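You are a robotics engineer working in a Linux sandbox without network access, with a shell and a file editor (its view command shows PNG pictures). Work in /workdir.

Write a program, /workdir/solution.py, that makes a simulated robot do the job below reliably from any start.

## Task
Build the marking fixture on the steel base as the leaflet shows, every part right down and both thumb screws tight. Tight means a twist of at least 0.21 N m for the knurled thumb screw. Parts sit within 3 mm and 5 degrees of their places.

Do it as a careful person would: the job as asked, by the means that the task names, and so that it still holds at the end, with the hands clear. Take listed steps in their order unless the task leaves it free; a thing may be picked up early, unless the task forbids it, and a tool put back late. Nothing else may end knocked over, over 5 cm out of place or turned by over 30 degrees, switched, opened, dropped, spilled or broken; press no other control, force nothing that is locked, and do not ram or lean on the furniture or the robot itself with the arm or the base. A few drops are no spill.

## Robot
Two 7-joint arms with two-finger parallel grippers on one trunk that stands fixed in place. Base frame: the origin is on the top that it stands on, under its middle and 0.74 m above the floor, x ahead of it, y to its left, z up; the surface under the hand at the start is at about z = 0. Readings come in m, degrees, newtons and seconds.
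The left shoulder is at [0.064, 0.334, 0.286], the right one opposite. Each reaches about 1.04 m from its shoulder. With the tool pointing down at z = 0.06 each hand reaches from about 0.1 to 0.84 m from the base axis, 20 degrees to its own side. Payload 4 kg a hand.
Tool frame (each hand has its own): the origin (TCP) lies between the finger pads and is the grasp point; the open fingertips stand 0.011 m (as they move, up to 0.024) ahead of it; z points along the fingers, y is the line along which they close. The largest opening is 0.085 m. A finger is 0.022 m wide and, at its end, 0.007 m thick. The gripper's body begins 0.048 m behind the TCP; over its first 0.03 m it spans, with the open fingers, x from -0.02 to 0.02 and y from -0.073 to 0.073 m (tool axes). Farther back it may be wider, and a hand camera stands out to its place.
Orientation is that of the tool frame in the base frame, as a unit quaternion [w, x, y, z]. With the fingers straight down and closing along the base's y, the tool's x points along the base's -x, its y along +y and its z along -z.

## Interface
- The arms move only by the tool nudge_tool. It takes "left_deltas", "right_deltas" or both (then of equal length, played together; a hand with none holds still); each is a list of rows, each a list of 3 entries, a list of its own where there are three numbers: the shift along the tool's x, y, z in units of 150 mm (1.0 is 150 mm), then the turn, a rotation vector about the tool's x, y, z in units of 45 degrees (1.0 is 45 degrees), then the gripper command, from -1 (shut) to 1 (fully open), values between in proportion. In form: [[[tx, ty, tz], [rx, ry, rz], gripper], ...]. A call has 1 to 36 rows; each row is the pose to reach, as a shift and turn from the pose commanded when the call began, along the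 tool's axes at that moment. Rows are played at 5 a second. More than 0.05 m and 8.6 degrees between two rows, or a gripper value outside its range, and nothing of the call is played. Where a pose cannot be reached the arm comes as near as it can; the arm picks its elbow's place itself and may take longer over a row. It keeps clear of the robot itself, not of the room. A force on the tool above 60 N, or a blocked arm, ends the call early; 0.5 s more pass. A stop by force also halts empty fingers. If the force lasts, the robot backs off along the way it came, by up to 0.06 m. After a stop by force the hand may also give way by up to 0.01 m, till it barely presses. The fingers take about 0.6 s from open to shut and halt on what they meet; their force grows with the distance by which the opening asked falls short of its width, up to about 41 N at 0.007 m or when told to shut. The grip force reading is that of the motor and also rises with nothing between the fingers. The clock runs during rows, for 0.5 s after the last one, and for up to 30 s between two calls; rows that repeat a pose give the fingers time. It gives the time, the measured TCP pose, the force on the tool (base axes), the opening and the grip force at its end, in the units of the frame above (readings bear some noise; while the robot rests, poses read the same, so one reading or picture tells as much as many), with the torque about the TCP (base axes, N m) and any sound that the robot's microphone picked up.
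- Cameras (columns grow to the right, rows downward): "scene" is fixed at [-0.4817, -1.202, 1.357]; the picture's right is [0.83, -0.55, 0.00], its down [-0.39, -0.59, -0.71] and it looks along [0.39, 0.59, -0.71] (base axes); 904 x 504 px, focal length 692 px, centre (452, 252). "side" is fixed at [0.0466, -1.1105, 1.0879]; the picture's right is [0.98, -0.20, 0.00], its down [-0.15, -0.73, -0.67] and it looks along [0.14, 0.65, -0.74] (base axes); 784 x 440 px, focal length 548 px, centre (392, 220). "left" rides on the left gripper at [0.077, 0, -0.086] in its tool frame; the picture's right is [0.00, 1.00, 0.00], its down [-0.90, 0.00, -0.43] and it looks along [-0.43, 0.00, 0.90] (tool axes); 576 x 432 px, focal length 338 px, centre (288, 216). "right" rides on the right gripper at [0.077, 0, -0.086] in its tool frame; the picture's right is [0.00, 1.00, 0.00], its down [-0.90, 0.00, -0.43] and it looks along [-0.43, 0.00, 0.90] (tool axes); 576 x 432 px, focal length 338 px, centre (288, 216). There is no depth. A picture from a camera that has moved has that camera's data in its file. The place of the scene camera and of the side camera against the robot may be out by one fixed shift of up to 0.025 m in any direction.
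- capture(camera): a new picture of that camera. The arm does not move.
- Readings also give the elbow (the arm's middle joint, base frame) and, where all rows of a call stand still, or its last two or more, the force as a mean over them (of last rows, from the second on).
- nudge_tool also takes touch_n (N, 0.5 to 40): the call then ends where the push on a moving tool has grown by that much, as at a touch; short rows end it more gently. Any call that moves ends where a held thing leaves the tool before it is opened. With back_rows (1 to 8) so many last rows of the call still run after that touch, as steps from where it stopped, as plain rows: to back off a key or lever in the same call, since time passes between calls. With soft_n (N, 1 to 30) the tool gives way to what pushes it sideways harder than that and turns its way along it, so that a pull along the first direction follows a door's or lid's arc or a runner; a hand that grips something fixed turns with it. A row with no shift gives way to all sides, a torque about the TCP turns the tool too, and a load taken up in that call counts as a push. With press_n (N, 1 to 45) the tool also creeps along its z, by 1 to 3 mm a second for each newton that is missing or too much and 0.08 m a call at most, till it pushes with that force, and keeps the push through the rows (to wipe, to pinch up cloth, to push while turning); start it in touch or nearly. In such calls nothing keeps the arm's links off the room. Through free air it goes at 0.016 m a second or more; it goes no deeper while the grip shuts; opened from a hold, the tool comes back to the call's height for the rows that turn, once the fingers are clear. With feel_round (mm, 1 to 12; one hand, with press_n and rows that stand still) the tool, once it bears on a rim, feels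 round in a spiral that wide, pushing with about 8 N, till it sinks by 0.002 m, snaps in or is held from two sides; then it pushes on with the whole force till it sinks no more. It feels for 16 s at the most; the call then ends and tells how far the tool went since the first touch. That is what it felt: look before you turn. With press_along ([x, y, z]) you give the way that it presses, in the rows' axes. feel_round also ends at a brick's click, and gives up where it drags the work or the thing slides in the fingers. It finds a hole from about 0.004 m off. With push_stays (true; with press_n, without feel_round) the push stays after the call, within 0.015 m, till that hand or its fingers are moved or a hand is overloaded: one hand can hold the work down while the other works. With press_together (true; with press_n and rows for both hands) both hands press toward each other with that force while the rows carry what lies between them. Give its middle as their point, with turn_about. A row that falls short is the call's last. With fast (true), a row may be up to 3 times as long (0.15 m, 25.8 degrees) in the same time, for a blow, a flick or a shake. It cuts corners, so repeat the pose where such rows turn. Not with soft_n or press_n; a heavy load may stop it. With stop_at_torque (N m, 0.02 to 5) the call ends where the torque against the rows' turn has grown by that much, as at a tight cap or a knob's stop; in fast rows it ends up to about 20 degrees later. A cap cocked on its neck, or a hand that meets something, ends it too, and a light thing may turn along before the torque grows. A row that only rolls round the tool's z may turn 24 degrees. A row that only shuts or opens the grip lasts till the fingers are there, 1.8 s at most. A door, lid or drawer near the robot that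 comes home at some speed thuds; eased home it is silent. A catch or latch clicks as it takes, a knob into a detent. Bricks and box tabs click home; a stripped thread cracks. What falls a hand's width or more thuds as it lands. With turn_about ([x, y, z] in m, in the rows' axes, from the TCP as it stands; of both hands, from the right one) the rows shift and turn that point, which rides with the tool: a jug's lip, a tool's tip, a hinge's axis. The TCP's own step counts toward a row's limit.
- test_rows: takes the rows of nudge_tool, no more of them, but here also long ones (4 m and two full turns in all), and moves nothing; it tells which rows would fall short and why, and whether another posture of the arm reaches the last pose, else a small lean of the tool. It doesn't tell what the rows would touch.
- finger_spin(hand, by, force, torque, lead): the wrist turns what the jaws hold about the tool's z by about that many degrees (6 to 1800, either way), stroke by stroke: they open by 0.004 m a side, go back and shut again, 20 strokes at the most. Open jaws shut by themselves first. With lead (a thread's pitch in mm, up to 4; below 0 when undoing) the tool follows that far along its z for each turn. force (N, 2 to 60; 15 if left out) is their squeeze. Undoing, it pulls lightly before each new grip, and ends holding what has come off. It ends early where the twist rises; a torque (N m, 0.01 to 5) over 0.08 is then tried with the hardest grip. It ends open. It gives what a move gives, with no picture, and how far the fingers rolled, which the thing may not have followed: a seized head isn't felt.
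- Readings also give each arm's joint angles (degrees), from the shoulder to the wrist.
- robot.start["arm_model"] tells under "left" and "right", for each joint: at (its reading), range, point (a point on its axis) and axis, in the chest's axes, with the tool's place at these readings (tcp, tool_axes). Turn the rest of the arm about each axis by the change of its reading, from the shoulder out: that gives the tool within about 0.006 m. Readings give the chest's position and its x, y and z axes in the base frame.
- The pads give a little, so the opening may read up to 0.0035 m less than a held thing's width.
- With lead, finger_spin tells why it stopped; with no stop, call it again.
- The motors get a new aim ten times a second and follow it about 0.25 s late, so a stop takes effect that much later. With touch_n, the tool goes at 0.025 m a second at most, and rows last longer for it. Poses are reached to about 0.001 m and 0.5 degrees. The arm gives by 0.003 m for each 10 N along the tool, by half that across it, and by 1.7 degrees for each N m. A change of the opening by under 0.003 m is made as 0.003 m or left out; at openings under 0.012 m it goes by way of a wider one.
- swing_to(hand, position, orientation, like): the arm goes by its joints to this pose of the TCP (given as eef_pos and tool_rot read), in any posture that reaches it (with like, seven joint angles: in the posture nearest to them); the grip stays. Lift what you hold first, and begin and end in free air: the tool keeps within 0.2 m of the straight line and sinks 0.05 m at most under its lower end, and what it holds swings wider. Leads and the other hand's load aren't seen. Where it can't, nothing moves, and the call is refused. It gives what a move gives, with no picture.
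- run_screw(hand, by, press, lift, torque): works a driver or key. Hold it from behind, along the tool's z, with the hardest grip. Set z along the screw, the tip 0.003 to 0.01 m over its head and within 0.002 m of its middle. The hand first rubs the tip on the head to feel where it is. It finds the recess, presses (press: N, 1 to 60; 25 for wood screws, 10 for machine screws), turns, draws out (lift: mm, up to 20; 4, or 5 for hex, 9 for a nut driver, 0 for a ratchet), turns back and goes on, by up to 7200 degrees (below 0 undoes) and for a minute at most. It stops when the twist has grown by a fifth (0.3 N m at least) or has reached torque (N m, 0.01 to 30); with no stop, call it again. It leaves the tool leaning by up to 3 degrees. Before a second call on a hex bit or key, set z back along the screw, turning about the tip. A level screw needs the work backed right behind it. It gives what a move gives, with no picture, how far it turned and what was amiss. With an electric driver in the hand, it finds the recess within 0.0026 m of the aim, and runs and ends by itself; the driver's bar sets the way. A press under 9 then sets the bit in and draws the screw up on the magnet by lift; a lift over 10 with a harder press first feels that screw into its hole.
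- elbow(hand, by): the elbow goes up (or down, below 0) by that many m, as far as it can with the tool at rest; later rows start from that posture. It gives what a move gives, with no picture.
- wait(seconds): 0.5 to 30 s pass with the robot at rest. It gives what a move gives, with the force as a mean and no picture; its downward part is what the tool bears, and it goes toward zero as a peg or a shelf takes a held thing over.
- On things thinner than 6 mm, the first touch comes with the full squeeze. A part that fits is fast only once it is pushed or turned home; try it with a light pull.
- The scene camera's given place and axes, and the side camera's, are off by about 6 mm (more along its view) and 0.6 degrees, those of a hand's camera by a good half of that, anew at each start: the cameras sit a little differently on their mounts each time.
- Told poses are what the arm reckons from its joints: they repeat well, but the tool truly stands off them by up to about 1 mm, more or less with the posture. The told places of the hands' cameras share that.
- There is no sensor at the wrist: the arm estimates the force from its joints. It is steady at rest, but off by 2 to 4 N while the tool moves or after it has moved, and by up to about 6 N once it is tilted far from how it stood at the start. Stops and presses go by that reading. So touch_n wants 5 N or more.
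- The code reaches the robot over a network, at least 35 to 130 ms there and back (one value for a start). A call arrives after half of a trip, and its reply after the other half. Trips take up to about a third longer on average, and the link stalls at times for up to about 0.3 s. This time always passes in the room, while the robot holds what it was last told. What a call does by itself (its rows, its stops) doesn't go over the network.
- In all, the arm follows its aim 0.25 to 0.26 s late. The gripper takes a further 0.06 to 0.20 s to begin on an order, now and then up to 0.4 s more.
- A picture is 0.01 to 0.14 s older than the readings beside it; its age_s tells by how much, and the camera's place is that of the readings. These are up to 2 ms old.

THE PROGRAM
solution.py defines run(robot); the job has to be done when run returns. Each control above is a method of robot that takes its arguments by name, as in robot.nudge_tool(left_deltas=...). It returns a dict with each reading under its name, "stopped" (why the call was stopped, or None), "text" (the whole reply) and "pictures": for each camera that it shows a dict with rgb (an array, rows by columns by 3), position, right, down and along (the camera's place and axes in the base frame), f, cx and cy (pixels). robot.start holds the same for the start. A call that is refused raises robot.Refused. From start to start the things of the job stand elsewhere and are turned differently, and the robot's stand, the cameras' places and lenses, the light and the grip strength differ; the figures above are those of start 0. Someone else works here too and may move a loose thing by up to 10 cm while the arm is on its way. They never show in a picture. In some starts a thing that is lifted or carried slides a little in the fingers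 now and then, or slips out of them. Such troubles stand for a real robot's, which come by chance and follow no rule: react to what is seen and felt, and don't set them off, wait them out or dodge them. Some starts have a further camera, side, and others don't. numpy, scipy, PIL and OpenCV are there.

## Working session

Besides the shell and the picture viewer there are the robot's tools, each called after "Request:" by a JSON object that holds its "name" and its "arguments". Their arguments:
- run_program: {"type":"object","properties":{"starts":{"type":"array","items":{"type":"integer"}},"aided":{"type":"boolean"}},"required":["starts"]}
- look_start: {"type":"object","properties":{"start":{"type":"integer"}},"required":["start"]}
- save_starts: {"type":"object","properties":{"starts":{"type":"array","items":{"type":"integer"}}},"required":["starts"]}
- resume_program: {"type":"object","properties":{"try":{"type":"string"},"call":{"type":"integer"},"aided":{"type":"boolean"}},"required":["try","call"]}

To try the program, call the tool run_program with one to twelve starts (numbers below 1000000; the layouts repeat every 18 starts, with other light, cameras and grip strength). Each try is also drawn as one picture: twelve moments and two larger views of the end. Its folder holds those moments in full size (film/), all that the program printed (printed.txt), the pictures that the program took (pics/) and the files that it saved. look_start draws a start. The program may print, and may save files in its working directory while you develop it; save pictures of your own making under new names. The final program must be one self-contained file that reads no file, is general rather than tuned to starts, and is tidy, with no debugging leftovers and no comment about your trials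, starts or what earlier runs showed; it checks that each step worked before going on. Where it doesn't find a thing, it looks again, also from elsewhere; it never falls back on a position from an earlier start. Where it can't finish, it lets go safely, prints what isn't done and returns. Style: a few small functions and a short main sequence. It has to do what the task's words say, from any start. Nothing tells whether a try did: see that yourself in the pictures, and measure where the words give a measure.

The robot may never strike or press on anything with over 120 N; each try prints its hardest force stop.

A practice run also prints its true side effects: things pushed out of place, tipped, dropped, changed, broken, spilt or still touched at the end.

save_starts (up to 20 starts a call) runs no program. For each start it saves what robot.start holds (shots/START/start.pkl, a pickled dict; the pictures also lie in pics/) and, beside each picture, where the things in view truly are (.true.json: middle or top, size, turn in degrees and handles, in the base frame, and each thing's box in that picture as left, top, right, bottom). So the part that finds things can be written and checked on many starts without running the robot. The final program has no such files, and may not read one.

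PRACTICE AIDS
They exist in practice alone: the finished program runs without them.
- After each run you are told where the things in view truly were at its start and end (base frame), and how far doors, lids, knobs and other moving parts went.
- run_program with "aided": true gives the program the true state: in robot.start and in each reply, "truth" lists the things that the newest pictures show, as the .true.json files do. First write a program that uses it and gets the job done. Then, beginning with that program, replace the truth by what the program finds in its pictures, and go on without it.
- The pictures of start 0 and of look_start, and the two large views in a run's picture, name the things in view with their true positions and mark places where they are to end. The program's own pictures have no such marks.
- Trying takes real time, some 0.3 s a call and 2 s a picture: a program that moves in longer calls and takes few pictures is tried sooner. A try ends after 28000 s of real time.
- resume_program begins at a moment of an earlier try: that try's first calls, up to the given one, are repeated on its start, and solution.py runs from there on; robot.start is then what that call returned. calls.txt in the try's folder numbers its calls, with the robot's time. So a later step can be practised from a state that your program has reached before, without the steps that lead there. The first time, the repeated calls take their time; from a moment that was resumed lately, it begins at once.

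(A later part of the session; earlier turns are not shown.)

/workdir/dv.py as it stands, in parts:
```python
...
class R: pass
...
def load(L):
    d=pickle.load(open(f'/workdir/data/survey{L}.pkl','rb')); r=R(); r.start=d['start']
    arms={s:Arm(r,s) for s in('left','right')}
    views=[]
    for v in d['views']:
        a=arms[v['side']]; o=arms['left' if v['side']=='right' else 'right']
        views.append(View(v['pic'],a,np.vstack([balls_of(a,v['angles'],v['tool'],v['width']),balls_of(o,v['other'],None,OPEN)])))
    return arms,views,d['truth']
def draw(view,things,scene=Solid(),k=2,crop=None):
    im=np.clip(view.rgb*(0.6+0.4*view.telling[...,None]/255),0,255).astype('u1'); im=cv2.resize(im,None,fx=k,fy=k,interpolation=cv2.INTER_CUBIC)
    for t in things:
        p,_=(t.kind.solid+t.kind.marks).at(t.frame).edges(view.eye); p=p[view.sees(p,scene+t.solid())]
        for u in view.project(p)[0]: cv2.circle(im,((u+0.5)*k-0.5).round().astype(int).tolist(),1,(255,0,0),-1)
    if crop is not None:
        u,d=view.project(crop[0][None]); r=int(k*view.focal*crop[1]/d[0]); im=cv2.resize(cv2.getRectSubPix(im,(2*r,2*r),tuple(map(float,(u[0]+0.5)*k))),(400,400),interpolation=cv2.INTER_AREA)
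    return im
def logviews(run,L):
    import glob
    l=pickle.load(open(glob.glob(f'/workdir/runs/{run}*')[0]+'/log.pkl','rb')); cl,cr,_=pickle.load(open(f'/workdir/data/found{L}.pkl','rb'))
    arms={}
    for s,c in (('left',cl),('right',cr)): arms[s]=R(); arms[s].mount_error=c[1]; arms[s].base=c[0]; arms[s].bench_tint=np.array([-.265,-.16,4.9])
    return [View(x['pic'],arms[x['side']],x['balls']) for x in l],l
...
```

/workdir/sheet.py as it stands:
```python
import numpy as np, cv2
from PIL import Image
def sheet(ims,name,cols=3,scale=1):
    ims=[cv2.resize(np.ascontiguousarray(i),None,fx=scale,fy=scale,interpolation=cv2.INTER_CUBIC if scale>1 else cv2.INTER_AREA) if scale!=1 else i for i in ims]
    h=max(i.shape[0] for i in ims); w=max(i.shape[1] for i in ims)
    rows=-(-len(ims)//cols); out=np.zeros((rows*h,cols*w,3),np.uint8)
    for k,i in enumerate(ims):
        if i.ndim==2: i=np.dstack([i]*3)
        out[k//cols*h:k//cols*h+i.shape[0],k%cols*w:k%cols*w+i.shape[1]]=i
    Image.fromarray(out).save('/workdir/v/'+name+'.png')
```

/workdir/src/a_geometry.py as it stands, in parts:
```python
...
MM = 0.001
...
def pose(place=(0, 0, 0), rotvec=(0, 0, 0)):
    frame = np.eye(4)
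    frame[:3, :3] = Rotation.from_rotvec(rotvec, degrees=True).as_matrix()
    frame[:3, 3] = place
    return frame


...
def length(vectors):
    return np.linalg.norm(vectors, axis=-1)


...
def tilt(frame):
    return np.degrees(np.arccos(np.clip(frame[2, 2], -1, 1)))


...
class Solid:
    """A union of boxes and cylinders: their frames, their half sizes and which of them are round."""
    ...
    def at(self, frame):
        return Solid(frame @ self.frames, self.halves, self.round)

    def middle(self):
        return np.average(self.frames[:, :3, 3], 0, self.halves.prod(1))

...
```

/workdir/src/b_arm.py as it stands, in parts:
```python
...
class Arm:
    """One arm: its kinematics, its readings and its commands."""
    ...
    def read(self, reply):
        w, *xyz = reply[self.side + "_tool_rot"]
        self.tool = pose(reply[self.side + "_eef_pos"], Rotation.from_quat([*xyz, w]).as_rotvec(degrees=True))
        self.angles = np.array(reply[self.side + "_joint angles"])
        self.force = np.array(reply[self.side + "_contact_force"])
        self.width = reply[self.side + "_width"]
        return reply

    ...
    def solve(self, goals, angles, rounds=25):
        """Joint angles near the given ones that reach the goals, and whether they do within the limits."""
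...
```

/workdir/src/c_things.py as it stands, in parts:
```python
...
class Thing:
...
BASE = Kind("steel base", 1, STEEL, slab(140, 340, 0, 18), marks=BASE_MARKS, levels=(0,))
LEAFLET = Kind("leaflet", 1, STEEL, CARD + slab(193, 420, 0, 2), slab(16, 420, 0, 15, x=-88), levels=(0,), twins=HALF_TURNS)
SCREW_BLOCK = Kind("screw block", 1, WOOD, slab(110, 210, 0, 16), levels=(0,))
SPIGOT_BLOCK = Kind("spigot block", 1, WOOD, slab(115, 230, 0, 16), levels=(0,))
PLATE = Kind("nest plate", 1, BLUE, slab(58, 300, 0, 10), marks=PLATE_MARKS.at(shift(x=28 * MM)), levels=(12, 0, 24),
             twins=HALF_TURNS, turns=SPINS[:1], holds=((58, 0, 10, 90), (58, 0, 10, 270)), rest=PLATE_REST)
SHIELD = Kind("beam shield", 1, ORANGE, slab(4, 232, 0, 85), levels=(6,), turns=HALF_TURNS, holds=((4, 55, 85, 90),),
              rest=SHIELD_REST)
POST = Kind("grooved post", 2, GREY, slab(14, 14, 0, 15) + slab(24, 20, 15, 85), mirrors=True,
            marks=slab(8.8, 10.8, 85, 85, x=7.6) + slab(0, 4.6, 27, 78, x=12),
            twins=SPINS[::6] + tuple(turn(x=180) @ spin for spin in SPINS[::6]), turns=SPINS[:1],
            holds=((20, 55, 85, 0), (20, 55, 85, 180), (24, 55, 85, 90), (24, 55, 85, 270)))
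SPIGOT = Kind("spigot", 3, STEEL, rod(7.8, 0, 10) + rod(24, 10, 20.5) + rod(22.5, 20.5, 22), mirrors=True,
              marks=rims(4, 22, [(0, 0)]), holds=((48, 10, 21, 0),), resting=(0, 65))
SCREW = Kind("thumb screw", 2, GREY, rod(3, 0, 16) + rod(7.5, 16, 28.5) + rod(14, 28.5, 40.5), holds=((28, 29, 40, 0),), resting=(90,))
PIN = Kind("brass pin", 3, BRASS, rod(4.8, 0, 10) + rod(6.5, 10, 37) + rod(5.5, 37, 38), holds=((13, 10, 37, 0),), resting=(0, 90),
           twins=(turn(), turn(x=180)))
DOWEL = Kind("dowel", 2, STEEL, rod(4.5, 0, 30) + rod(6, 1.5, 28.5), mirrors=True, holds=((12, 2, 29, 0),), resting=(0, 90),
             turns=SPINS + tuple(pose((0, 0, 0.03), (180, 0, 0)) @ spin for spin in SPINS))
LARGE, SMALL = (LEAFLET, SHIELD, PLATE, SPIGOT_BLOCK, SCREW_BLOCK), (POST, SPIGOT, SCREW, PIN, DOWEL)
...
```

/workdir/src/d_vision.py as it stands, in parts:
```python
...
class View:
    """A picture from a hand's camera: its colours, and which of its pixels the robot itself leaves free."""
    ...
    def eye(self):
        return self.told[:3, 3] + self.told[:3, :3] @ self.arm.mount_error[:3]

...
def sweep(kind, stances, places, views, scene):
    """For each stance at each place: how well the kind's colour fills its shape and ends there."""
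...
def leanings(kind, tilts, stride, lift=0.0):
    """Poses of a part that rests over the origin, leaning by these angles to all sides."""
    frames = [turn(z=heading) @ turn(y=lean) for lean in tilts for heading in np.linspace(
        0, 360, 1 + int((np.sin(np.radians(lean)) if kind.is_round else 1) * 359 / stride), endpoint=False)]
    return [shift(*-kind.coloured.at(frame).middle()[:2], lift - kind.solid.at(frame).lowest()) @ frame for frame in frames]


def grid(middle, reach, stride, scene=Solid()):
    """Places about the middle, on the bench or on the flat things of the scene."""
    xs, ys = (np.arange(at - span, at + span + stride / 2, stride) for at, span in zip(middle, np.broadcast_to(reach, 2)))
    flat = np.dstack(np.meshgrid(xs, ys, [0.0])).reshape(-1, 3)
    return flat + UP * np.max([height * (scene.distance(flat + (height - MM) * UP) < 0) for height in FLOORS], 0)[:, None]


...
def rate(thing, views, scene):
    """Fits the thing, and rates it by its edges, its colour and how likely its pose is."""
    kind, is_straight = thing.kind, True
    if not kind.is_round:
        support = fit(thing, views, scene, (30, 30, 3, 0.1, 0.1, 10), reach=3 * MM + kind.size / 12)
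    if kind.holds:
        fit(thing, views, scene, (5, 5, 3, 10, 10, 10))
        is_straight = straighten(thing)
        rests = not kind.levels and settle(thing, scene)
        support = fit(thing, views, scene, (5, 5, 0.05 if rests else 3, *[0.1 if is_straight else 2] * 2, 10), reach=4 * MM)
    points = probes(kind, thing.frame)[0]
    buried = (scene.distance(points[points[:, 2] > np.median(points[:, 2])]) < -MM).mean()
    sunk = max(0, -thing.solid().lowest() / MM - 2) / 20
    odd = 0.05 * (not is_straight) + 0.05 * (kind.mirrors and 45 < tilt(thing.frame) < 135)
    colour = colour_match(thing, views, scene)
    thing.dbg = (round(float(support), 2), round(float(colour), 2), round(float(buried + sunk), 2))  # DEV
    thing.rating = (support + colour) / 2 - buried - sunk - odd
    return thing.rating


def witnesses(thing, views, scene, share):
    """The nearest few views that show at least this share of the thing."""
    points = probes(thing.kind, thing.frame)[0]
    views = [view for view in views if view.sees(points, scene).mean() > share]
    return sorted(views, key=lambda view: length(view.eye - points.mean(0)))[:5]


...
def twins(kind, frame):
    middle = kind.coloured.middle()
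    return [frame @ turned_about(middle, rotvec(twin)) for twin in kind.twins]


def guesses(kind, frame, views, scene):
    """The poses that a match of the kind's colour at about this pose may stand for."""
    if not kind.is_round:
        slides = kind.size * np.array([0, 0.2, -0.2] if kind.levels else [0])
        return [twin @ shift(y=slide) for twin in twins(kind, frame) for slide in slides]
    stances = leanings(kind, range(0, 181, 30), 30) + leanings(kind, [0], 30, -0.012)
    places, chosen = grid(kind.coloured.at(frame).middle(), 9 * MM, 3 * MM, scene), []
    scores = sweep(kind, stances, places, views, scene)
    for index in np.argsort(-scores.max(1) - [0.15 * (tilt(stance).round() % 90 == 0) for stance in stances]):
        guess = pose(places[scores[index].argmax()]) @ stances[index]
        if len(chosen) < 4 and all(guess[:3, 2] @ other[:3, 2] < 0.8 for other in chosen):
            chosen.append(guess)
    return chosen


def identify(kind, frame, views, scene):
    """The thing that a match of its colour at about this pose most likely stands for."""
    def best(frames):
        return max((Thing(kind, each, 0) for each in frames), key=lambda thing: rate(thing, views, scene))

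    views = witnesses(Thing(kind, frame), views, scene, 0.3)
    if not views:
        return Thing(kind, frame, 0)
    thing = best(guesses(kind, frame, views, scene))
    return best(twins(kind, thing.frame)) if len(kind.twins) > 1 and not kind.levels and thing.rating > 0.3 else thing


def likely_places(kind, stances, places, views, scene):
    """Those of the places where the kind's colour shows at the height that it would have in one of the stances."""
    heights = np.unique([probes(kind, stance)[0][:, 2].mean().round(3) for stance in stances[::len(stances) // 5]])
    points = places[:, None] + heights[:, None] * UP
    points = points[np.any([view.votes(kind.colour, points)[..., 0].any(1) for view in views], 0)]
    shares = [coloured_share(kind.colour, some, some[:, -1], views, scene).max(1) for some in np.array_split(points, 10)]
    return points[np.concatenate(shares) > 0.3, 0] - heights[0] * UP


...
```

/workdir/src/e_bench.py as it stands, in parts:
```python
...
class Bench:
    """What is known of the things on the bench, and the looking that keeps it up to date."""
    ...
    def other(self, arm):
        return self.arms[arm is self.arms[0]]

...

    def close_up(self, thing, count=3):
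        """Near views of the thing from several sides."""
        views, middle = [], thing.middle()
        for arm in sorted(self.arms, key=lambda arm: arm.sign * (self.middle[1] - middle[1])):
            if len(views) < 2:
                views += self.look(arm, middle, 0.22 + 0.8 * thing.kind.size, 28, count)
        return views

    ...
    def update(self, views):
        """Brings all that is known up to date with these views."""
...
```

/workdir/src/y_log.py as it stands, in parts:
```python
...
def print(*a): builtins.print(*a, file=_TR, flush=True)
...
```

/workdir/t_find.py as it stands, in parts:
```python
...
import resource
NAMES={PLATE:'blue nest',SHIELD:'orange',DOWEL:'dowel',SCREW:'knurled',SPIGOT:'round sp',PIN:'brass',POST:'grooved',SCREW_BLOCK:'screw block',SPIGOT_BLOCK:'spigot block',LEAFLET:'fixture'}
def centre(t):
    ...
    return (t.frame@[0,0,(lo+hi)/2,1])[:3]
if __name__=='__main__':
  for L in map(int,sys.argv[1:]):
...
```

```bash
cd /workdir && python - <<'E'
s=open('src/d_vision.py').read()
s=s.replace("    odd = 0.05 * (not is_straight) + 0.05 * (kind.mirrors and 45 < tilt(thing.frame) < 135)\n",
"    odd = 0.05 * (not is_straight) + 0.05 * (kind is not SCREW and min(tilt(thing.frame @ each) for each in kind.turns) > 60)\n")
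open('src/d_vision.py','w').write(s)
E
cat > lg.py <<'E'
from dv import *
import glob,json,io
from PIL import Image
K={k.name:k for k in (BASE,)+LARGE+SMALL}
NAME={PLATE:'blue nest',SHIELD:'orange',DOWEL:'dowel',SCREW:'knurled',SPIGOT:'round sp',PIN:'brass',POST:'grooved',SCREW_BLOCK:'screw block',SPIGOT_BLOCK:'spigot block',LEAFLET:'fixture'}
def centre(t):
    s=t.kind.solid; lo=(s.frames[:,2,3]-s.halves[:,2]).min(); hi=(s.frames[:,2,3]+s.halves[:,2]).max()
    return (t.frame@[0,0,(lo+hi)/2,1])[:3]
class Log:
    def __init__(s,run):
        s.dir=(glob.glob(f'/workdir/runs/{run}')+glob.glob(f'/workdir/runs/{run}*'))[0]; s.l=pickle.load(open(s.dir+'/log.pkl','rb'))
        s.files=[f for f in sorted(glob.glob(s.dir+'/pics/*.png'),key=lambda f:int(f.split('/')[-1].split('_')[0])) if not f.split('/')[-1].startswith('000')]
        r=R(); r.start=s.l[0].get('start') or pickle.load(open(f"/workdir/data/survey{int(s.dir.split('start')[1])%18}.pkl",'rb'))['start']; s.robot=r
        s.arms={}
        for side in('left','right'):
            a=s.arms[side]=Arm(r,side); last=[x for x in s.l if x['side']==side][-1]; a.mount_error=last['mount']; a.base=last['base']
    def rgb(s,i):
        f=f'{s.dir}/view{i%len(s.l)}.png'
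        return np.array(Image.open(f if glob.glob(f) else s.files[i]).convert('RGB'))
    def view(s,i): x=s.l[i]; return View(dict(x['pic'],rgb=s.rgb(i)),s.arms[x['side']],x['balls'].astype(float))
    def things(s,i): return [Thing(K[n],f,r,m) for n,f,r,m in s.l[i]['things']]
    def bench(s,i):
        b=Bench(s.robot); b.arms=list(s.arms.values()); b.things=s.things(i); b.middle=b.things[0].middle()*(1,1,0); b.unseen=Solid(); b.rests={K[k]:Solid(f,h,np.zeros(len(f),bool)) for k,(f,h) in s.l[i]['rests'].items()}
        b.bases={a:a.base for a in b.arms}; x=s.l[i]; a=s.arms[x['side']]; a.angles=x['angles']; a.tool=x['tool']; a.width=x['width']; b.other(a).angles=x['other']
        return b
    def show(s,ids,name='t',cols=3,scale=1):
        ims=[]
        for i in ids:
            im=s.rgb(i); cv2.putText(im,f"{i} {s.l[i]['tag'][0]} t{s.l[i]['t']:.0f} {s.l[i]['side'][0]}",(5,20),0,0.6,(255,255,0),2); ims.append(im)
        sheet(ims,name,cols,scale)
    def groups(s,tag='close_up'):
        out=[]
        for i,x in enumerate(s.l):
            if tag in x['tag']:
                if out and out[-1][-1]==i-1 and len(out[-1])<3: out[-1].append(i)
                else: out.append([i])
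        return out
if __name__=='__main__': Log(sys.argv[1]).show(list(map(int,sys.argv[2:])),scale=0.7)
E
cat > t_close.py <<'E'
"""re-runs the close-up identification of logged runs against the truth"""
from lg import *
def aimed(views):
    A=np.zeros((3,3)); b=np.zeros(3)
    for v in views:
        P=np.eye(3)-np.outer(v.told[:3,2],v.told[:3,2]); A+=P; b+=P@v.told[:3,3]
    return np.linalg.solve(A+1e-6*np.eye(3),b)
def case(L,g):
    b=L.bench(g[0]); views=[L.view(i) for i in g]; p=aimed(views)
    th=min(b.things[1:],key=lambda t:length(t.middle()-p)); b.things.remove(th); return b,views,th
if __name__=='__main__':
  for run in sys.argv[1:]:
    L=Log(run); s=run; n=0
    for g in L.groups():
        if len(g)<2 or g[-1]>=len(L.files) and not glob.glob(L.dir+'/view*'): continue
        b,views,th=case(L,g); before=list(b.things); t0=time.time(); b.update(views); n+=1
        truth=L.l[g[-1]]['truth']
        new=[t for t in b.things if t not in before]
        tr=[x for x in truth if x['name'].startswith(NAME[th.kind]) and 'centre' in x and length(x['centre']-th.middle())<0.03]
        if tr and not [t for t in new if t.kind is th.kind]: s+=f"\n  {g} MISS {th.kind.name} {tr[0]['centre']} t{tr[0]['tilt']} leads {[(round(t.rating,2),t.dbg) for t in b.leads if t.kind is th.kind]}"
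        for x in new:
            tr=[y for y in truth if y['name'].startswith(NAME[x.kind]) and 'centre' in y]
            if not tr: s+=f'\n  {g} PHANTOM {x.kind.name} {centre(x)} {x.rating:.2f}'; continue
            k=min(tr,key=lambda k:length(centre(x)-k['centre'])); e=(centre(x)-k['centre'])*1000
            dt=min(abs(tilt(x.frame)-k['tilt']),abs(180-tilt(x.frame)-k['tilt']) if x.kind is DOWEL else 999)
            if length(e)>2.5 or dt>3 or x.rating<0.65: s+=f"\n  {g} {x.kind.name} {centre(x).round(2)} r{x.rating:.2f} {x.dbg} e{e.round(1)} t{tilt(x.frame):.0f}/{k['tilt']}"
    print(s,'\n  n',n,flush=True)
E
export OMP_NUM_THREADS=1; time (python t_close.py 018_start{0,1,2,3,4,5} > /tmp/a.txt 2>&1 & python t_close.py 018_start{6,7,8,9,10,11} > /tmp/b.txt 2>&1; wait); cat /tmp/a.txt /tmp/b.txt | cut -c1-200
```

```text
018_start0
  [28, 29, 30] dowel [ 0.38 -0.49  0.02] r0.61 (0.61, 0.62, 0.0) e[-0.6 -0.4  0. ] t180/0
  [40, 41, 42] thumb screw [ 0.22 -0.65  0.01] r0.61 (0.53, 0.7, 0.0) e[-0.  -0.4  0. ] t90/90 
  n 5
018_start1
  [22, 23, 24] dowel [0.37 0.   0.02] r0.69 (0.63, 0.75, 0.0) e[2.6 1.8 0. ] t0/0
  [34, 35, 36] brass pin [0.46 0.08 0.02] r0.63 (0.63, 0.64, 0.0) e[-5.5 -1.6 -0. ] t0/0
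  [34, 35, 36] brass pin [0.43 0.36 0.02] r0.62 (0.58, 0.65, 0.0) e[ 0.8 -0.5  0. ] t0/0
  [52, 53, 54] thumb screw [ 0.56 -0.48  0.02] r0.56 (0.44, 0.78, 0.0) e[-1.2  2.2  5.2] t106/90
  [66, 67, 68] grooved post [ 0.47 -0.28  0.06] r0.63 (0.65, 0.61, 0.0) e[15.6 -0.4 14.5] t0/0
  [83, 84, 85] leaflet [ 0.63 -0.02  0.13] r0.71 (0.67, 0.76, 0.0) e[ 3.  -0.1  0.6] t0/0
  [95, 96] leaflet [ 0.37 -0.05  0.13] r0.61 (0.68, 0.54, 0.0) e[-255.8  -30.2    1.3] t0/0
  [121, 122, 123] brass pin [0.46 0.09 0.02] r0.67 (0.67, 0.77, 0.0) e[-2.3  6.3  0. ] t28/0
  [121, 122, 123] brass pin [0.44 0.12 0.01] r0.67 (0.61, 0.82, 0.0) e[ 17.4   1.7 -12.5] t90/0
  [121, 122, 123] brass pin [0.43 0.11 0.02] r0.65 (0.73, 0.67, 0.0) e[ 5.5 -8.1  2.9] t30/0 
  n 21
018_start2 
  n 15
018_start3
  [22, 23, 24] beam shield [ 0.28 -0.23  0.05] r0.77 (0.86, 0.68, 0.0) e[-2.   1.1  1.2] t0/0
  [22, 23, 24] thumb screw [ 0.46 -0.35  0.03] r0.65 (0.63, 0.67, 0.0) e[-11.6   2.5  16. ] t90/90
  [34, 35, 36] spigot [0.58 0.36 0.01] r0.78 (0.75, 0.81, 0.0) e[ 4.8 -4.5  0. ] t0/0
  [34, 35, 36] spigot [0.19 0.48 0.01] r0.77 (0.7, 0.85, 0.0) e[7.3 2.1 2.8] t0/0
  [34, 35, 36] brass pin [0.08 0.42 0.01] r0.68 (0.78, 0.78, 0.0) e[-7.3 14.2 -5.8] t114/0
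  [34, 35, 36] brass pin [0.09 0.16 0.01] r0.68 (0.67, 0.79, 0.0) e[-27.9  -3.9 -12.5] t90/0
  [40, 41, 42] grooved post [ 0.39 -0.37  0.05] r0.67 (0.82, 0.52, 0.0) e[-2.2  0.9  1.7] t0/0
  [40, 41, 42] thumb screw [ 0.47 -0.36  0.01] r0.65 (0.57, 0.72, 0.0) e[-1.3  0.1  0. ] t90/90
  [53, 54, 55] leaflet [ 0.62 -0.08  0.14] r0.77 (0.74, 0.79, 0.0) e[-1.   0.2  3.6] t0/0
  [53, 54, 55] PHANTOM spigot block [0.3792 0.384  0.0082] 0.75
  [56, 57, 58] thumb screw [ 0.31 -0.37  0.02] r0.65 (0.69, 0.71, 0.0) e[0.3 1.4 0.6] t9/0
  [59, 60, 61] thumb screw [ 0.31 -0.37  0.03] r0.75 (0.7, 0.79, 0.0) e[-1.7  0.1  3.8] t0/0
  [66, 67, 68] MISS spigot [0.573, 0.361, 0.011] t0 leads [(np.float64(0.52), (0.48, 0.56, 0.0)), (np.float64(0.36), (0.21, 0.62, 0.0))]
  [69, 70, 71] spigot [0.31 0.51 0.01] r0.57 (0.52, 0.72, 0.0) e[ 0.7 -2.7  0.8] t7/0
  [69, 70, 71] brass pin [0.09 0.41 0.02] r0.67 (0.56, 0.78, 0.0) e[-3.9  1.2  0. ] t0/0
  [74, 75, 76] spigot [0.57 0.36 0.01] r0.59 (0.5, 0.67, 0.0) e[ 0.2 -0.1  0. ] t0/0
  [74, 75, 76] spigot [0.61 0.27 0.01] r0.58 (0.49, 0.77, 0.0) e[-0.8 -0.8  0.8] t4/0
  [80, 81, 82] spigot [0.57 0.36 0.01] r0.57 (0.57, 0.57, 0.0) e[-0.7 -1.8  0. ] t0/0
  [86, 87, 88] spigot block [0.37 0.37 0.01] r0.78 (0.68, 0.88, 0.0) e[-3.4 -3.7  0.6] t0/0
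  [92, 93, 94] brass pin [0.41 0.08 0.02] r0.61 (0.49, 0.73, 0.0) e[-2.6 -0.1 -0. ] t0/0
  [98, 99, 100] brass pin [0.12 0.16 0.02] r0.57 (0.44, 0.71, 0.0) e[ 0.2 -2.4 -0. ] t0/0
  [101, 102, 103] brass pin [0.09 0.41 0.02] r0.64 (0.52, 0.76, 0.0) e[0.4 0.2 0. ] t0/0
  [122, 123, 124] brass pin [0.12 0.16 0.02] r0.62 (0.45, 0.78, 0.0) e[ 1.8 -0.6  0. ] t0/0
  [155, 156, 157] grooved post [ 0.39 -0.43  0.05] r0.82 (0.85, 0.79, 0.0) e[-1.6  1.4  1.3] t0/0 
  n 23
018_start4
  [40, 41, 42] thumb screw [ 0.38 -0.36  0.02] r0.74 (0.88, 0.65, 0.03) e[ 2.9  3.4 -6.3] t0/0
  [47, 48, 49] thumb screw [ 0.38 -0.37  0.03] r0.74 (0.68, 0.8, 0.0) e[-0.6 -0.2  3.4] t0/0
  [53, 54, 55] MISS thumb screw [0.264, -0.19, 0.038] t0 leads [(np.float64(0.47), (0.55, 0.48, 0.0))]
  [56, 57, 58] thumb screw [ 0.54 -0.07  0.03] r0.60 (0.51, 0.78, 0.0) e[274.3 122.1  -6.9] t56/0
  [86, 87, 88] MISS dowel [0.25, -0.163, 0.018] t0 leads [(np.float64(0.41), (0.29, 0.63, 0.0)), (np.float64(0.34), (0.23, 0.46, 0.0)), (np.float64(0.33), (0.2, 0.46, 0.0)), (np.float64(0.33), (0.44, 
  [92, 93, 94] spigot [ 0.55 -0.06  0.02] r0.80 (0.78, 0.83, 0.0) e[ 2.2 -8.7  7.6] t0/0
  [107, 108, 109] MISS dowel [0.25, 0.053, 0.018] t0 leads [(np.float64(0.48), (0.51, 0.66, 0.0)), (np.float64(0.41), (0.5, 0.33, 0.0)), (np.float64(0.39), (0.57, 0.21, 0.0)), (np.float64(0.36), (0.45
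  [110, 111, 112] MISS thumb screw [0.264, 0.08, 0.032] t0 leads [(np.float64(0.31), (0.32, 0.29, 0.0))] 
  n 20
018_start5
  [40, 41, 42] thumb screw [ 0.34 -0.5   0.01] r0.61 (0.58, 0.64, 0.0) e[0.5 0.7 0. ] t90/90 
  n 13
018_start6
  [40, 41, 42] thumb screw [ 0.56 -0.48  0.01] r0.61 (0.65, 0.56, 0.0) e[ 0.2 -0.4  0. ] t90/90
  [58, 59, 60] MISS thumb screw [0.264, -0.19, 0.038] t0 leads [(np.float64(0.42), (0.34, 0.5, 0.0)), (np.float64(0.35), (0.31, 0.39, 0.0))]
  [64, 65, 66] leaflet [ 0.64 -0.17  0.14] r0.86 (0.86, 0.86, 0.0) e[-0.2 -2.8  3.7] t0/0
  [88, 89, 90] leaflet [ 0.64 -0.15  0.14] r0.88 (0.88, 0.87, 0.0) e[-0.8 15.3  3.2] t0/0
  [91, 92, 93] grooved post [ 0.45 -0.44  0.05] r0.59 (0.51, 0.67, 0.0) e[-3.4  1.9  4.3] t0/0 
  n 20
018_start7
  [65, 66, 67] spigot [0.31 0.35 0.01] r0.73 (0.66, 0.8, 0.0) e[-7.8 -2.1  3.1] t0/0
  [69, 70, 71] spigot [0.32 0.35 0.01] r0.60 (0.65, 0.55, 0.0) e[-4.7 -2.2  1.7] t0/0
  [74, 75, 76] spigot [0.31 0.35 0.02] r0.74 (0.67, 0.81, 0.0) e[-12.1  -4.7   6.4] t0/0
  [77, 78, 79] spigot [0.32 0.35 0.01] r0.72 (0.58, 0.86, 0.0) e[-5.4 -3.1  3.4] t0/0
  [88, 89, 90] MISS spigot [0.116, 0.272, 0.013] t29 leads [(np.float64(0.43), (0.34, 0.72, 0.0))]
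  [106, 107, 108] grooved post [ 0.37 -0.44  0.06] r0.56 (0.64, 0.48, 0.0) e[-14.6  24.8  13.8] t0/0
  [106, 107, 108] brass pin [0.42 0.11 0.02] r0.67 (0.7, 0.73, 0.0) e[ -9.3 -24.2   3.1] t52/0
  [122, 123, 124] brass pin [0.45 0.13 0.01] r0.63 (0.61, 0.74, 0.0) e[-0.8 -0.3 -0.5] t90/90
  [136, 137, 138] brass pin [0.62 0.33 0.01] r0.65 (0.55, 0.85, 0.0) e[-1.4  0.   0.5] t90/90
  [139, 140, 141] brass pin [0.62 0.33 0.01] r0.63 (0.53, 0.83, 0.0) e[-1.2 -0.1  0.5] t90/90
  [142, 143, 144] MISS brass pin [0.62, 0.327, 0.006] t90 leads [(np.float64(0.48), (0.44, 0.61, 0.0))]
  [148, 149, 150] brass pin [0.62 0.33 0.01] r0.65 (0.56, 0.83, 0.0) e[-1.2  0.1  0.5] t90/90
  [161, 162, 163] brass pin [0.6  0.31 0.01] r0.64 (0.53, 0.85, 0.0) e[-0.4 -0.4  0.5] t90/90
  [169, 170, 171] MISS brass pin [0.616, 0.313, 0.006] t90 leads [(np.float64(0.41), (0.45, 0.47, 0.0)), (np.float64(0.38), (0.48, 0.45, 0.03))] 
  n 36
Traceback (most recent call last):
  File "/workdir/t_close.py", line 13, in <module>
    L=Log(run); s=run; n=0
  File "/workdir/lg.py", line 11, in __init__
    s.dir=(glob.glob(f'/workdir/runs/{run}')+glob.glob(f'/workdir/runs/{run}*'))[0]; s.l=pickle.load(open(s.dir+'/log.pkl','rb'))
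                                                                                                     ~~~~^^^^^^^^^^^^^^^^^^^^^^^
FileNotFoundError: [Errno 2] No such file or directory: '/workdir/runs/018_start8/log.pkl'
real	2m58.599s
user	4m26.977s
sys	0m2.965s
```

```bash
cd /workdir && cat > t_one.py <<'E'
"""t_one.py RUN i j k : close-up identification with pictures"""
from t_close import *
ims=[]
for spec in sys.argv[1:]:
    run,ids=spec.split(':'); L=Log(run); g=list(map(int,ids.split(',')))
    b,views,th=case(L,g); before=list(b.things); b.update(views); p=aimed(views)
    new=[t for t in b.things+b.leads if t not in before and length(t.middle()-p)<0.05]
    print(spec,'aimed',p,'was',th.kind.name,centre(th),[(x['name'],x['centre'],x['tilt']) for x in L.l[g[-1]]['truth'] if 'centre' in x and length(x['centre']-p)<0.06])
    for t in new: print('   ',t.kind.name,centre(t),round(tilt(t.frame)),round(t.rating,2),t.dbg)
    ims+=[cv2.resize(draw(v,new[:1],crop=(p,0.045)),(300,300)) for v in views]+[np.zeros((300,300,3),'u1')]*(3-len(views))
sheet(ims,'t',6 if len(ims)>3 else 3)
E
export OMP_NUM_THREADS=1; python t_one.py 018_start3:59,60,61 018_start4:40,41,42 018_start4:47,48,49 018_start7:65,66,67 018_start3:66,67,68 018_start7:88,89,90
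```

```text
018_start3:59,60,61 aimed [ 0.312  -0.368   0.0343] was thumb screw [ 0.3135 -0.3665  0.0245] [('knurled thumb screw', [0.313, -0.368, 0.024], 0), ('screw block', [0.31, -0.398, 0.008], 0)]
    thumb screw [ 0.3113 -0.3679  0.0278] 0 0.75 (0.7, 0.79, 0.0)
018_start4:40,41,42 aimed [ 0.3919 -0.5221  0.0154] was thumb screw [ 0.4022 -0.5218  0.0151] [('knurled thumb screw', [0.402, -0.522, 0.014], 90)]
    thumb screw [ 0.4017 -0.5218  0.014 ] 90 0.69 (0.61, 0.77, 0.0)
018_start4:47,48,49 aimed [ 0.3812 -0.3683  0.0365] was thumb screw [ 0.3808 -0.3696  0.0251] [('knurled thumb screw', [0.382, -0.368, 0.024], 0), ('screw block', [0.379, -0.398, 0.008], 0)]
    thumb screw [ 0.3814 -0.3682  0.0274] 0 0.74 (0.68, 0.8, 0.0)
018_start7:65,66,67 aimed [0.0893 0.2144 0.0125] was spigot [0.0902 0.2149 0.0086] [('round spigot', [0.092, 0.216, 0.011], 0)]
    spigot [0.0904 0.2158 0.011 ] 0 0.74 (0.65, 0.84, 0.0)
018_start3:66,67,68 aimed [0.5742 0.3543 0.0182] was spigot [0.5732 0.3551 0.0149] [('round spigot', [0.573, 0.361, 0.011], 0)]
    spigot [0.5727 0.3598 0.011 ] 0 0.52 (0.48, 0.56, 0.0)
018_start7:88,89,90 aimed [0.1149 0.2691 0.0161] was spigot [0.1161 0.271  0.0124] [('round spigot', [0.116, 0.272, 0.013], 29)]
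    spigot [0.1118 0.2627 0.0238] 134 0.43 (0.34, 0.72, 0.0)
```

View /workdir/v/t.png

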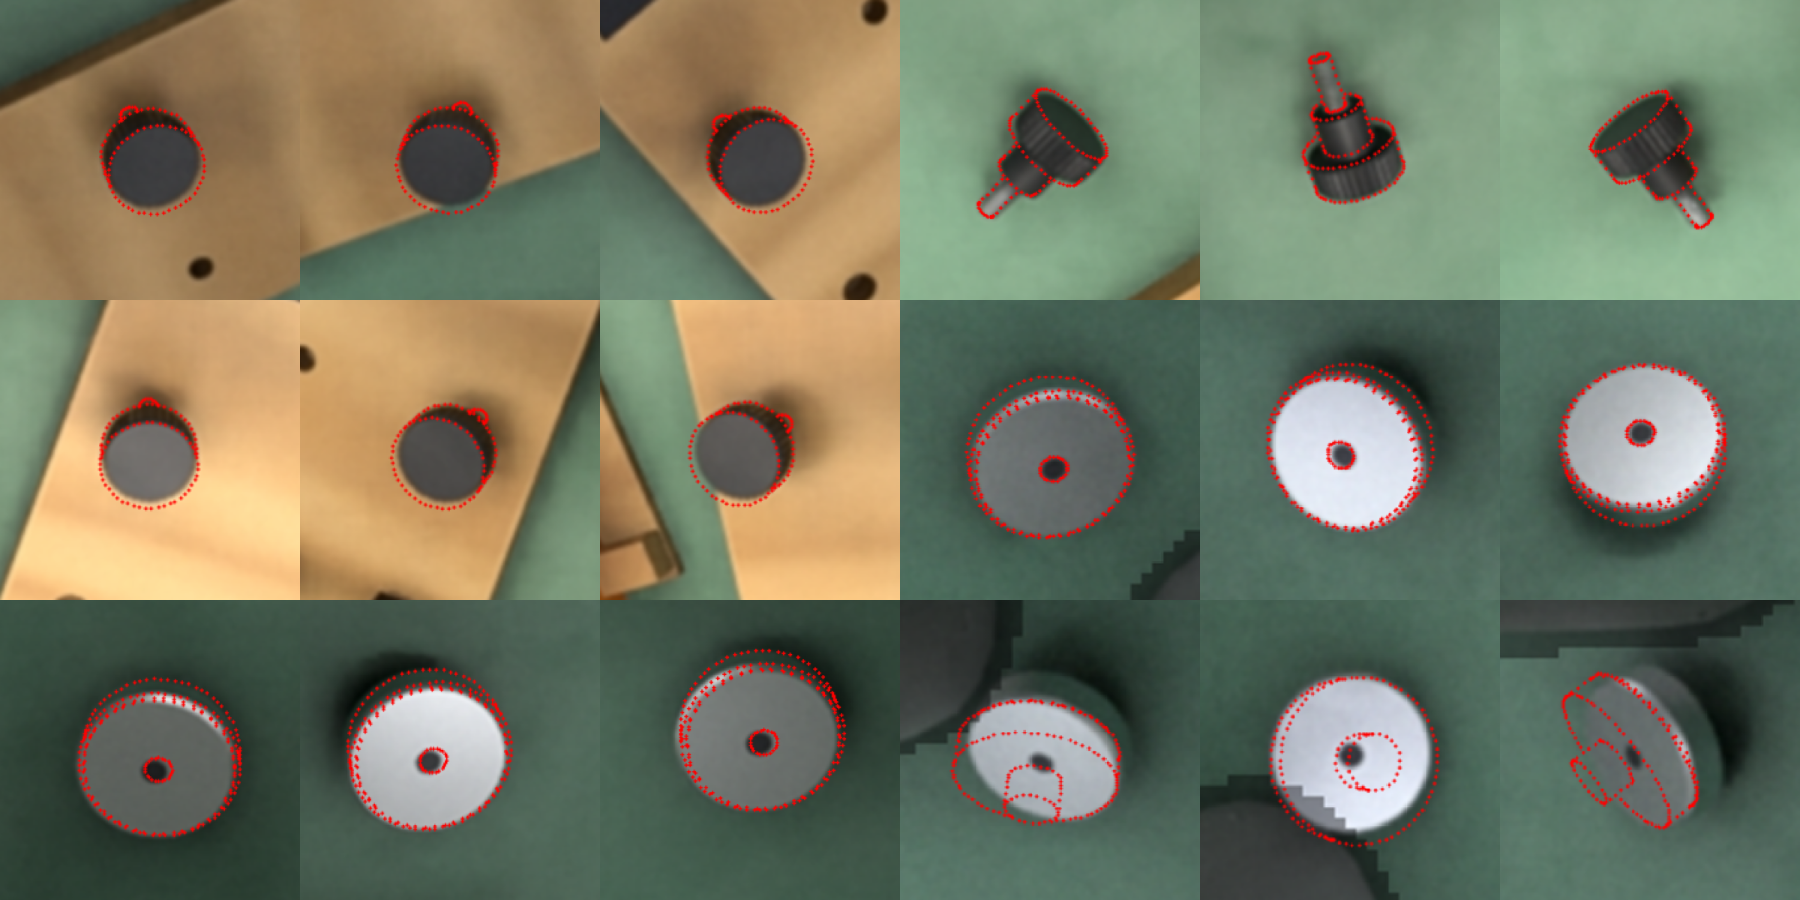

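```bash
cd /workdir && cat > t_dbg.py <<'E'
from t_close import *
import dv
_fit=dv.fit
def fit2(thing,views,scene,slack,*a,**k):
    c0=centre(thing); t0=tilt(thing.frame); r=_fit(thing,views,scene,slack,*a,**k)
    if length(centre(thing)-P)<0.03 and thing.kind is KIND: print('   fit',(c0*1e3).round(1),round(t0),'->',(centre(thing)*1e3).round(1),round(tilt(thing.frame)),round(r,2),slack)
    return r
dv.fit=fit2
_rate=dv.rate
def rate2(thing,views,scene):
    r=_rate(thing,views,scene)
    if length(centre(thing)-P)<0.03 and thing.kind is KIND: print('  rate',round(r,2),thing.dbg)
    return r
dv.rate=rate2
for spec in sys.argv[1:]:
    run,ids=spec.split(':'); L=Log(run); g=list(map(int,ids.split(',')))
    b,views,th=case(L,g); P=aimed(views); KIND=th.kind; print(spec); b.update(views)
E
export OMP_NUM_THREADS=1; python t_dbg.py 018_start3:59,60,61  018_start3:66,67,68 018_start7:88,89,90
```

```text
018_start3:59,60,61
   fit [ 309.7 -367.2   38.2] 0 -> [ 311.2 -367.8   28. ] 1 0.69 (5, 5, 3, 10, 10, 10)
   fit [ 311.2 -367.9   28. ] 0 -> [ 311.3 -367.9   27.8] 0 0.7 (5, 5, 3, 0.1, 0.1, 10)
  rate 0.75 (0.7, 0.79, 0.0)
   fit [ 318.3 -372.7   40.2] 120 -> [ 320.8 -372.8   41.4] 118 0.3 (5, 5, 3, 10, 10, 10)
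   fit [ 320.8 -372.8   43.1] 118 -> [ 320.9 -372.3   43.1] 118 0.27 (5, 5, 0.05, 2, 2, 10)
  rate 0.37 (0.27, 0.57, 0.0)
   fit [ 315.3 -362.7   42.5] 150 -> [ 314.5 -363.4   45.5] 141 0.29 (5, 5, 3, 10, 10, 10)
   fit [ 314.5 -363.4   45.8] 141 -> [ 314.4 -363.4   45.8] 141 0.28 (5, 5, 0.05, 2, 2, 10)
  rate 0.46 (0.28, 0.75, 0.0)
   fit [ 306.  -375.3   40.2] 120 -> [ 306.6 -377.2   41.9] 120 0.3 (5, 5, 3, 10, 10, 10)
   fit [ 306.6 -377.2   43.5] 120 -> [ 307.3 -376.6   43.4] 120 0.29 (5, 5, 0.05, 2, 2, 10)
  rate 0.4 (0.29, 0.62, 0.0)
018_start3:66,67,68
   fit [574.2 358.3  11. ] 0 -> [572.6 359.8  11.5] 5 0.51 (5, 5, 3, 10, 10, 10)
   fit [572.4 359.5  11. ] 0 -> [572.7 359.8  11. ] 0 0.48 (5, 5, 0.05, 0.1, 0.1, 10)
  rate 0.52 (0.48, 0.56, 0.0)
   fit [569.2 358.3  20.8] 150 -> [568.8 359.4  19.5] 152 0.35 (5, 5, 3, 10, 10, 10)
   fit [568.8 359.4  20.2] 152 -> [568.4 359.5  20.3] 153 0.35 (5, 5, 0.05, 2, 2, 10)
  rate 0.34 (0.35, 0.52, 0.0)
   fit [575.2 353.6  20.8] 150 -> [573.9 356.   19.8] 158 0.32 (5, 5, 3, 10, 10, 10)
   fit [573.9 356.   18.7] 158 -> [574.  356.3  18.7] 158 0.31 (5, 5, 0.05, 2, 2, 10)
  rate 0.3 (0.31, 0.5, 0.0)
   fit [571.6 359.3  21.3] 60 -> [573.2 359.5  20. ] 60 0.23 (5, 5, 3, 10, 10, 10)
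   fit [573.2 359.5  21.4] 60 -> [573.8 358.9  21.4] 61 0.23 (5, 5, 0.05, 2, 2, 10)
  rate 0.22 (0.23, 0.42, 0.0)
018_start7:88,89,90
   fit [115.4 268.7  11. ] 0 -> [113.4 272.    7.1] 14 0.39 (5, 5, 3, 10, 10, 10)
   fit [113.4 272.    7.1] 14 -> [113.2 272.2   7. ] 14 0.4 (5, 5, 3, 2, 2, 10)
  rate 0.31 (0.4, 0.69, 0.18)
   fit [106.4 268.7  11. ] 180 -> [108.4 269.5   9.7] 173 0.22 (5, 5, 3, 10, 10, 10)
   fit [108.4 269.5  13.7] 173 -> [112.4 270.1  13.7] 171 0.26 (5, 5, 0.05, 2, 2, 10)
  rate 0.29 (0.26, 0.52, 0.0)
   fit [120.7 280.3  25.5] 120 -> [120.7 278.8  21.8] 120 0.25 (5, 5, 3, 10, 10, 10)
   fit [120.7 278.8  25.5] 120 -> [121.7 279.4  25.5] 120 0.21 (5, 5, 0.05, 2, 2, 10)
  rate 0.19 (0.21, 0.38, 0.0)
   fit [115.9 262.3  25.5] 120 -> [112.7 262.7  27.1] 134 0.36 (5, 5, 3, 10, 10, 10)
   fit [112.7 262.7  23.8] 134 -> [111.8 262.7  23.8] 134 0.34 (5, 5, 0.05, 2, 2, 10)
  rate 0.43 (0.34, 0.72, 0.0)
   fit [105.4 284.7  24. ] 90 -> [104.1 286.5  21. ] 93 0.2 (5, 5, 3, 10, 10, 10)
   fit [104.1 286.5  24. ] 90 -> [103.8 286.9  24. ] 90 0.19 (5, 5, 0.05, 0.1, 0.1, 10)
  rate 0.25 (0.19, 0.41, 0.0)
   fit [120.7 281.3  25.5] 120 -> [121.6 279.6  23.9] 117 0.24 (5, 5, 3, 10, 10, 10)
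   fit [121.6 279.6  25.7] 117 -> [121.5 279.4  25.7] 117 0.21 (5, 5, 0.05, 2, 2, 10)
  rate 0.24 (0.21, 0.46, 0.0)
   fit [110.4 277.   13.4] 30 -> [110.5 277.4   8.1] 30 0.21 (5, 5, 3, 10, 10, 10)
   fit [110.5 277.4   8.1] 30 -> [109.9 277.5   6.7] 29 0.21 (5, 5, 3, 2, 2, 10)
  rate -0.08 (0.21, 0.2, 0.24)
   fit [113.5 284.7  24. ] 90 -> [112.1 285.4  21. ] 88 0.19 (5, 5, 3, 10, 10, 10)
   fit [112.1 285.4  24. ] 90 -> [111.5 285.2  24. ] 90 0.2 (5, 5, 0.05, 0.1, 0.1, 10)
  rate 0.22 (0.2, 0.33, 0.0)
   fit [119.4 267.1  11. ] 0 -> [114.1 271.1   6.3] 10 0.37 (5, 5, 3, 10, 10, 10)
   fit [114.1 271.1   6.3] 10 -> [113.6 271.9   7.2] 12 0.4 (5, 5, 3, 2, 2, 10)
  rate 0.29 (0.4, 0.6, 0.16)
   fit [120.4 262.4  20.8] 150 -> [117.1 264.2  22.4] 143 0.29 (5, 5, 3, 10, 10, 10)
   fit [117.1 264.2  22.4] 143 -> [116.9 264.4  22.4] 144 0.29 (5, 5, 0.05, 2, 2, 10)
  rate 0.41 (0.29, 0.74, 0.0)
   fit [122.8 271.1  25.5] 120 -> [121.6 271.3  25.4] 118 0.24 (5, 5, 3, 10, 10, 10)
   fit [121.6 271.3  25.6] 118 -> [120.8 271.7  25.7] 120 0.25 (5, 5, 0.05, 2, 2, 10)
  rate 0.3 (0.25, 0.55, 0.0)
   fit [124.5 273.6  24. ] 90 -> [121.6 271.9  24. ] 86 0.23 (5, 5, 3, 10, 10, 10)
   fit [121.6 271.9  24. ] 90 -> [120.1 272.5  24. ] 90 0.24 (5, 5, 0.05, 0.1, 0.1, 10)
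  rate 0.32 (0.24, 0.5, 0.0)
   fit [110.2 258.7  -1. ] 0 -> [111.9 264.    1.2] 16 0.28 (5, 5, 3, 10, 10, 10)
   fit [111.9 264.    1.2] 16 -> [112.4 266.3   3.9] 18 0.31 (5, 5, 3, 2, 2, 10)
  rate 0.13 (0.31, 0.75, 0.35)
   fit [117.2 257.   20.8] 150 -> [114.6 259.7  22.4] 153 0.2 (5, 5, 3, 10, 10, 10)
   fit [114.6 259.7  20.1] 153 -> [113.1 261.7  20.1] 151 0.21 (5, 5, 0.05, 2, 2, 10)
  rate 0.33 (0.21, 0.66, 0.0)
   fit [125.6 257.7  25.5] 120 -> [123.7 258.3  27.3] 115 0.17 (5, 5, 3, 10, 10, 10)
   fit [123.7 258.3  25.8] 115 -> [123.1 258.7  25.8] 116 0.16 (5, 5, 0.05, 2, 2, 10)
  rate 0.22 (0.16, 0.48, 0.0)
   fit [114.8 255.5  25.5] 120 -> [114.5 258.5  28.7] 119 0.22 (5, 5, 3, 10, 10, 10)
   fit [114.5 258.5  25.6] 119 -> [113.7 260.3  25.7] 121 0.2 (5, 5, 0.05, 2, 2, 10)
  rate 0.35 (0.2, 0.7, 0.0)
```

```bash
cd /workdir && python - <<'E'
s=open('src/d_vision.py').read()
a=s.index("    stances = leanings(kind, range(0, 181, 30), 30)"); b=s.index("def likely_places")
s=s[:a]+'''    places, chosen = grid(kind.coloured.at(frame).middle(), 9 * MM, 3 * MM, scene), []
    for stances in [leanings(kind, [lean], 20) for lean in range(0, 181, 30)] + [leanings(kind, [0], 30, -0.012)]:
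        scores = sweep(kind, stances, places, views, scene)
        best = np.argsort(-scores.max(1))
        for index in [best[0], *[i for i in best if stances[i][:3, 2] @ stances[best[0]][:3, 2] < 0.8][:1]]:
            chosen.append(pose(places[scores[index].argmax()]) @ stances[index])
    return chosen


def identify(kind, frame, views, scene):
    """The thing that a match of its colour at about this pose most likely stands for."""
    def best(frames, count):
        return sorted((Thing(kind, each) for each in frames), key=lambda thing: -rate(thing, views, scene))[:count]

    views = witnesses(Thing(kind, frame), views, scene, 0.3)
    if not views:
        return Thing(kind, frame, 0)
    things = best(guesses(kind, frame, views, scene), 4)
    if things[0].rating > 0.3 and not kind.levels:
        things = best([thing.frame for thing in things], 1)
        things = best(twins(kind, things[0].frame), 1)
    return things[0]


'''+s[b:]
open('src/d_vision.py','w').write(s)
E
export OMP_NUM_THREADS=1; time python t_one.py 018_start3:59,60,61 018_start4:47,48,49 018_start3:66,67,68 018_start7:88,89,90 018_start7:142,143,144 018_start7:169,170,171
```

```text
018_start3:59,60,61 aimed [ 0.312  -0.368   0.0343] was thumb screw [ 0.3135 -0.3665  0.0245] [('knurled thumb screw', [0.313, -0.368, 0.024], 0), ('screw block', [0.31, -0.398, 0.008], 0)]
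    thumb screw [ 0.3113 -0.3679  0.0278] 0 0.75 (0.7, 0.79, 0.0)
018_start4:47,48,49 aimed [ 0.3812 -0.3683  0.0365] was thumb screw [ 0.3808 -0.3696  0.0251] [('knurled thumb screw', [0.382, -0.368, 0.024], 0), ('screw block', [0.379, -0.398, 0.008], 0)]
    thumb screw [ 0.3814 -0.3681  0.0274] 0 0.75 (0.7, 0.79, 0.0)
018_start3:66,67,68 aimed [0.5742 0.3543 0.0182] was spigot [0.5732 0.3551 0.0149] [('round spigot', [0.573, 0.361, 0.011], 0)]
    spigot [0.5724 0.3595 0.011 ] 0 0.52 (0.47, 0.56, 0.0)
018_start7:88,89,90 aimed [0.1149 0.2691 0.0161] was spigot [0.1161 0.271  0.0124] [('round spigot', [0.116, 0.272, 0.013], 29)]
    spigot [0.1154 0.2717 0.0133] 28 0.63 (0.6, 0.76, 0.0)
018_start7:142,143,144 aimed [0.62   0.3269 0.0041] was brass pin [0.6191 0.3275 0.0051] [('brass stop pin', [0.62, 0.327, 0.006], 90)]
    brass pin [0.6191 0.3284 0.0065] 90 0.48 (0.43, 0.63, 0.0)
018_start7:169,170,171 aimed [0.6144 0.3115 0.0052] was brass pin [0.6143 0.3135 0.0056] [('brass stop pin', [0.616, 0.313, 0.006], 90)]
    brass pin [0.614  0.3132 0.0065] 90 0.63 (0.48, 0.88, 0.0)
real	0m23.362s
user	0m23.126s
sys	0m0.280s
```

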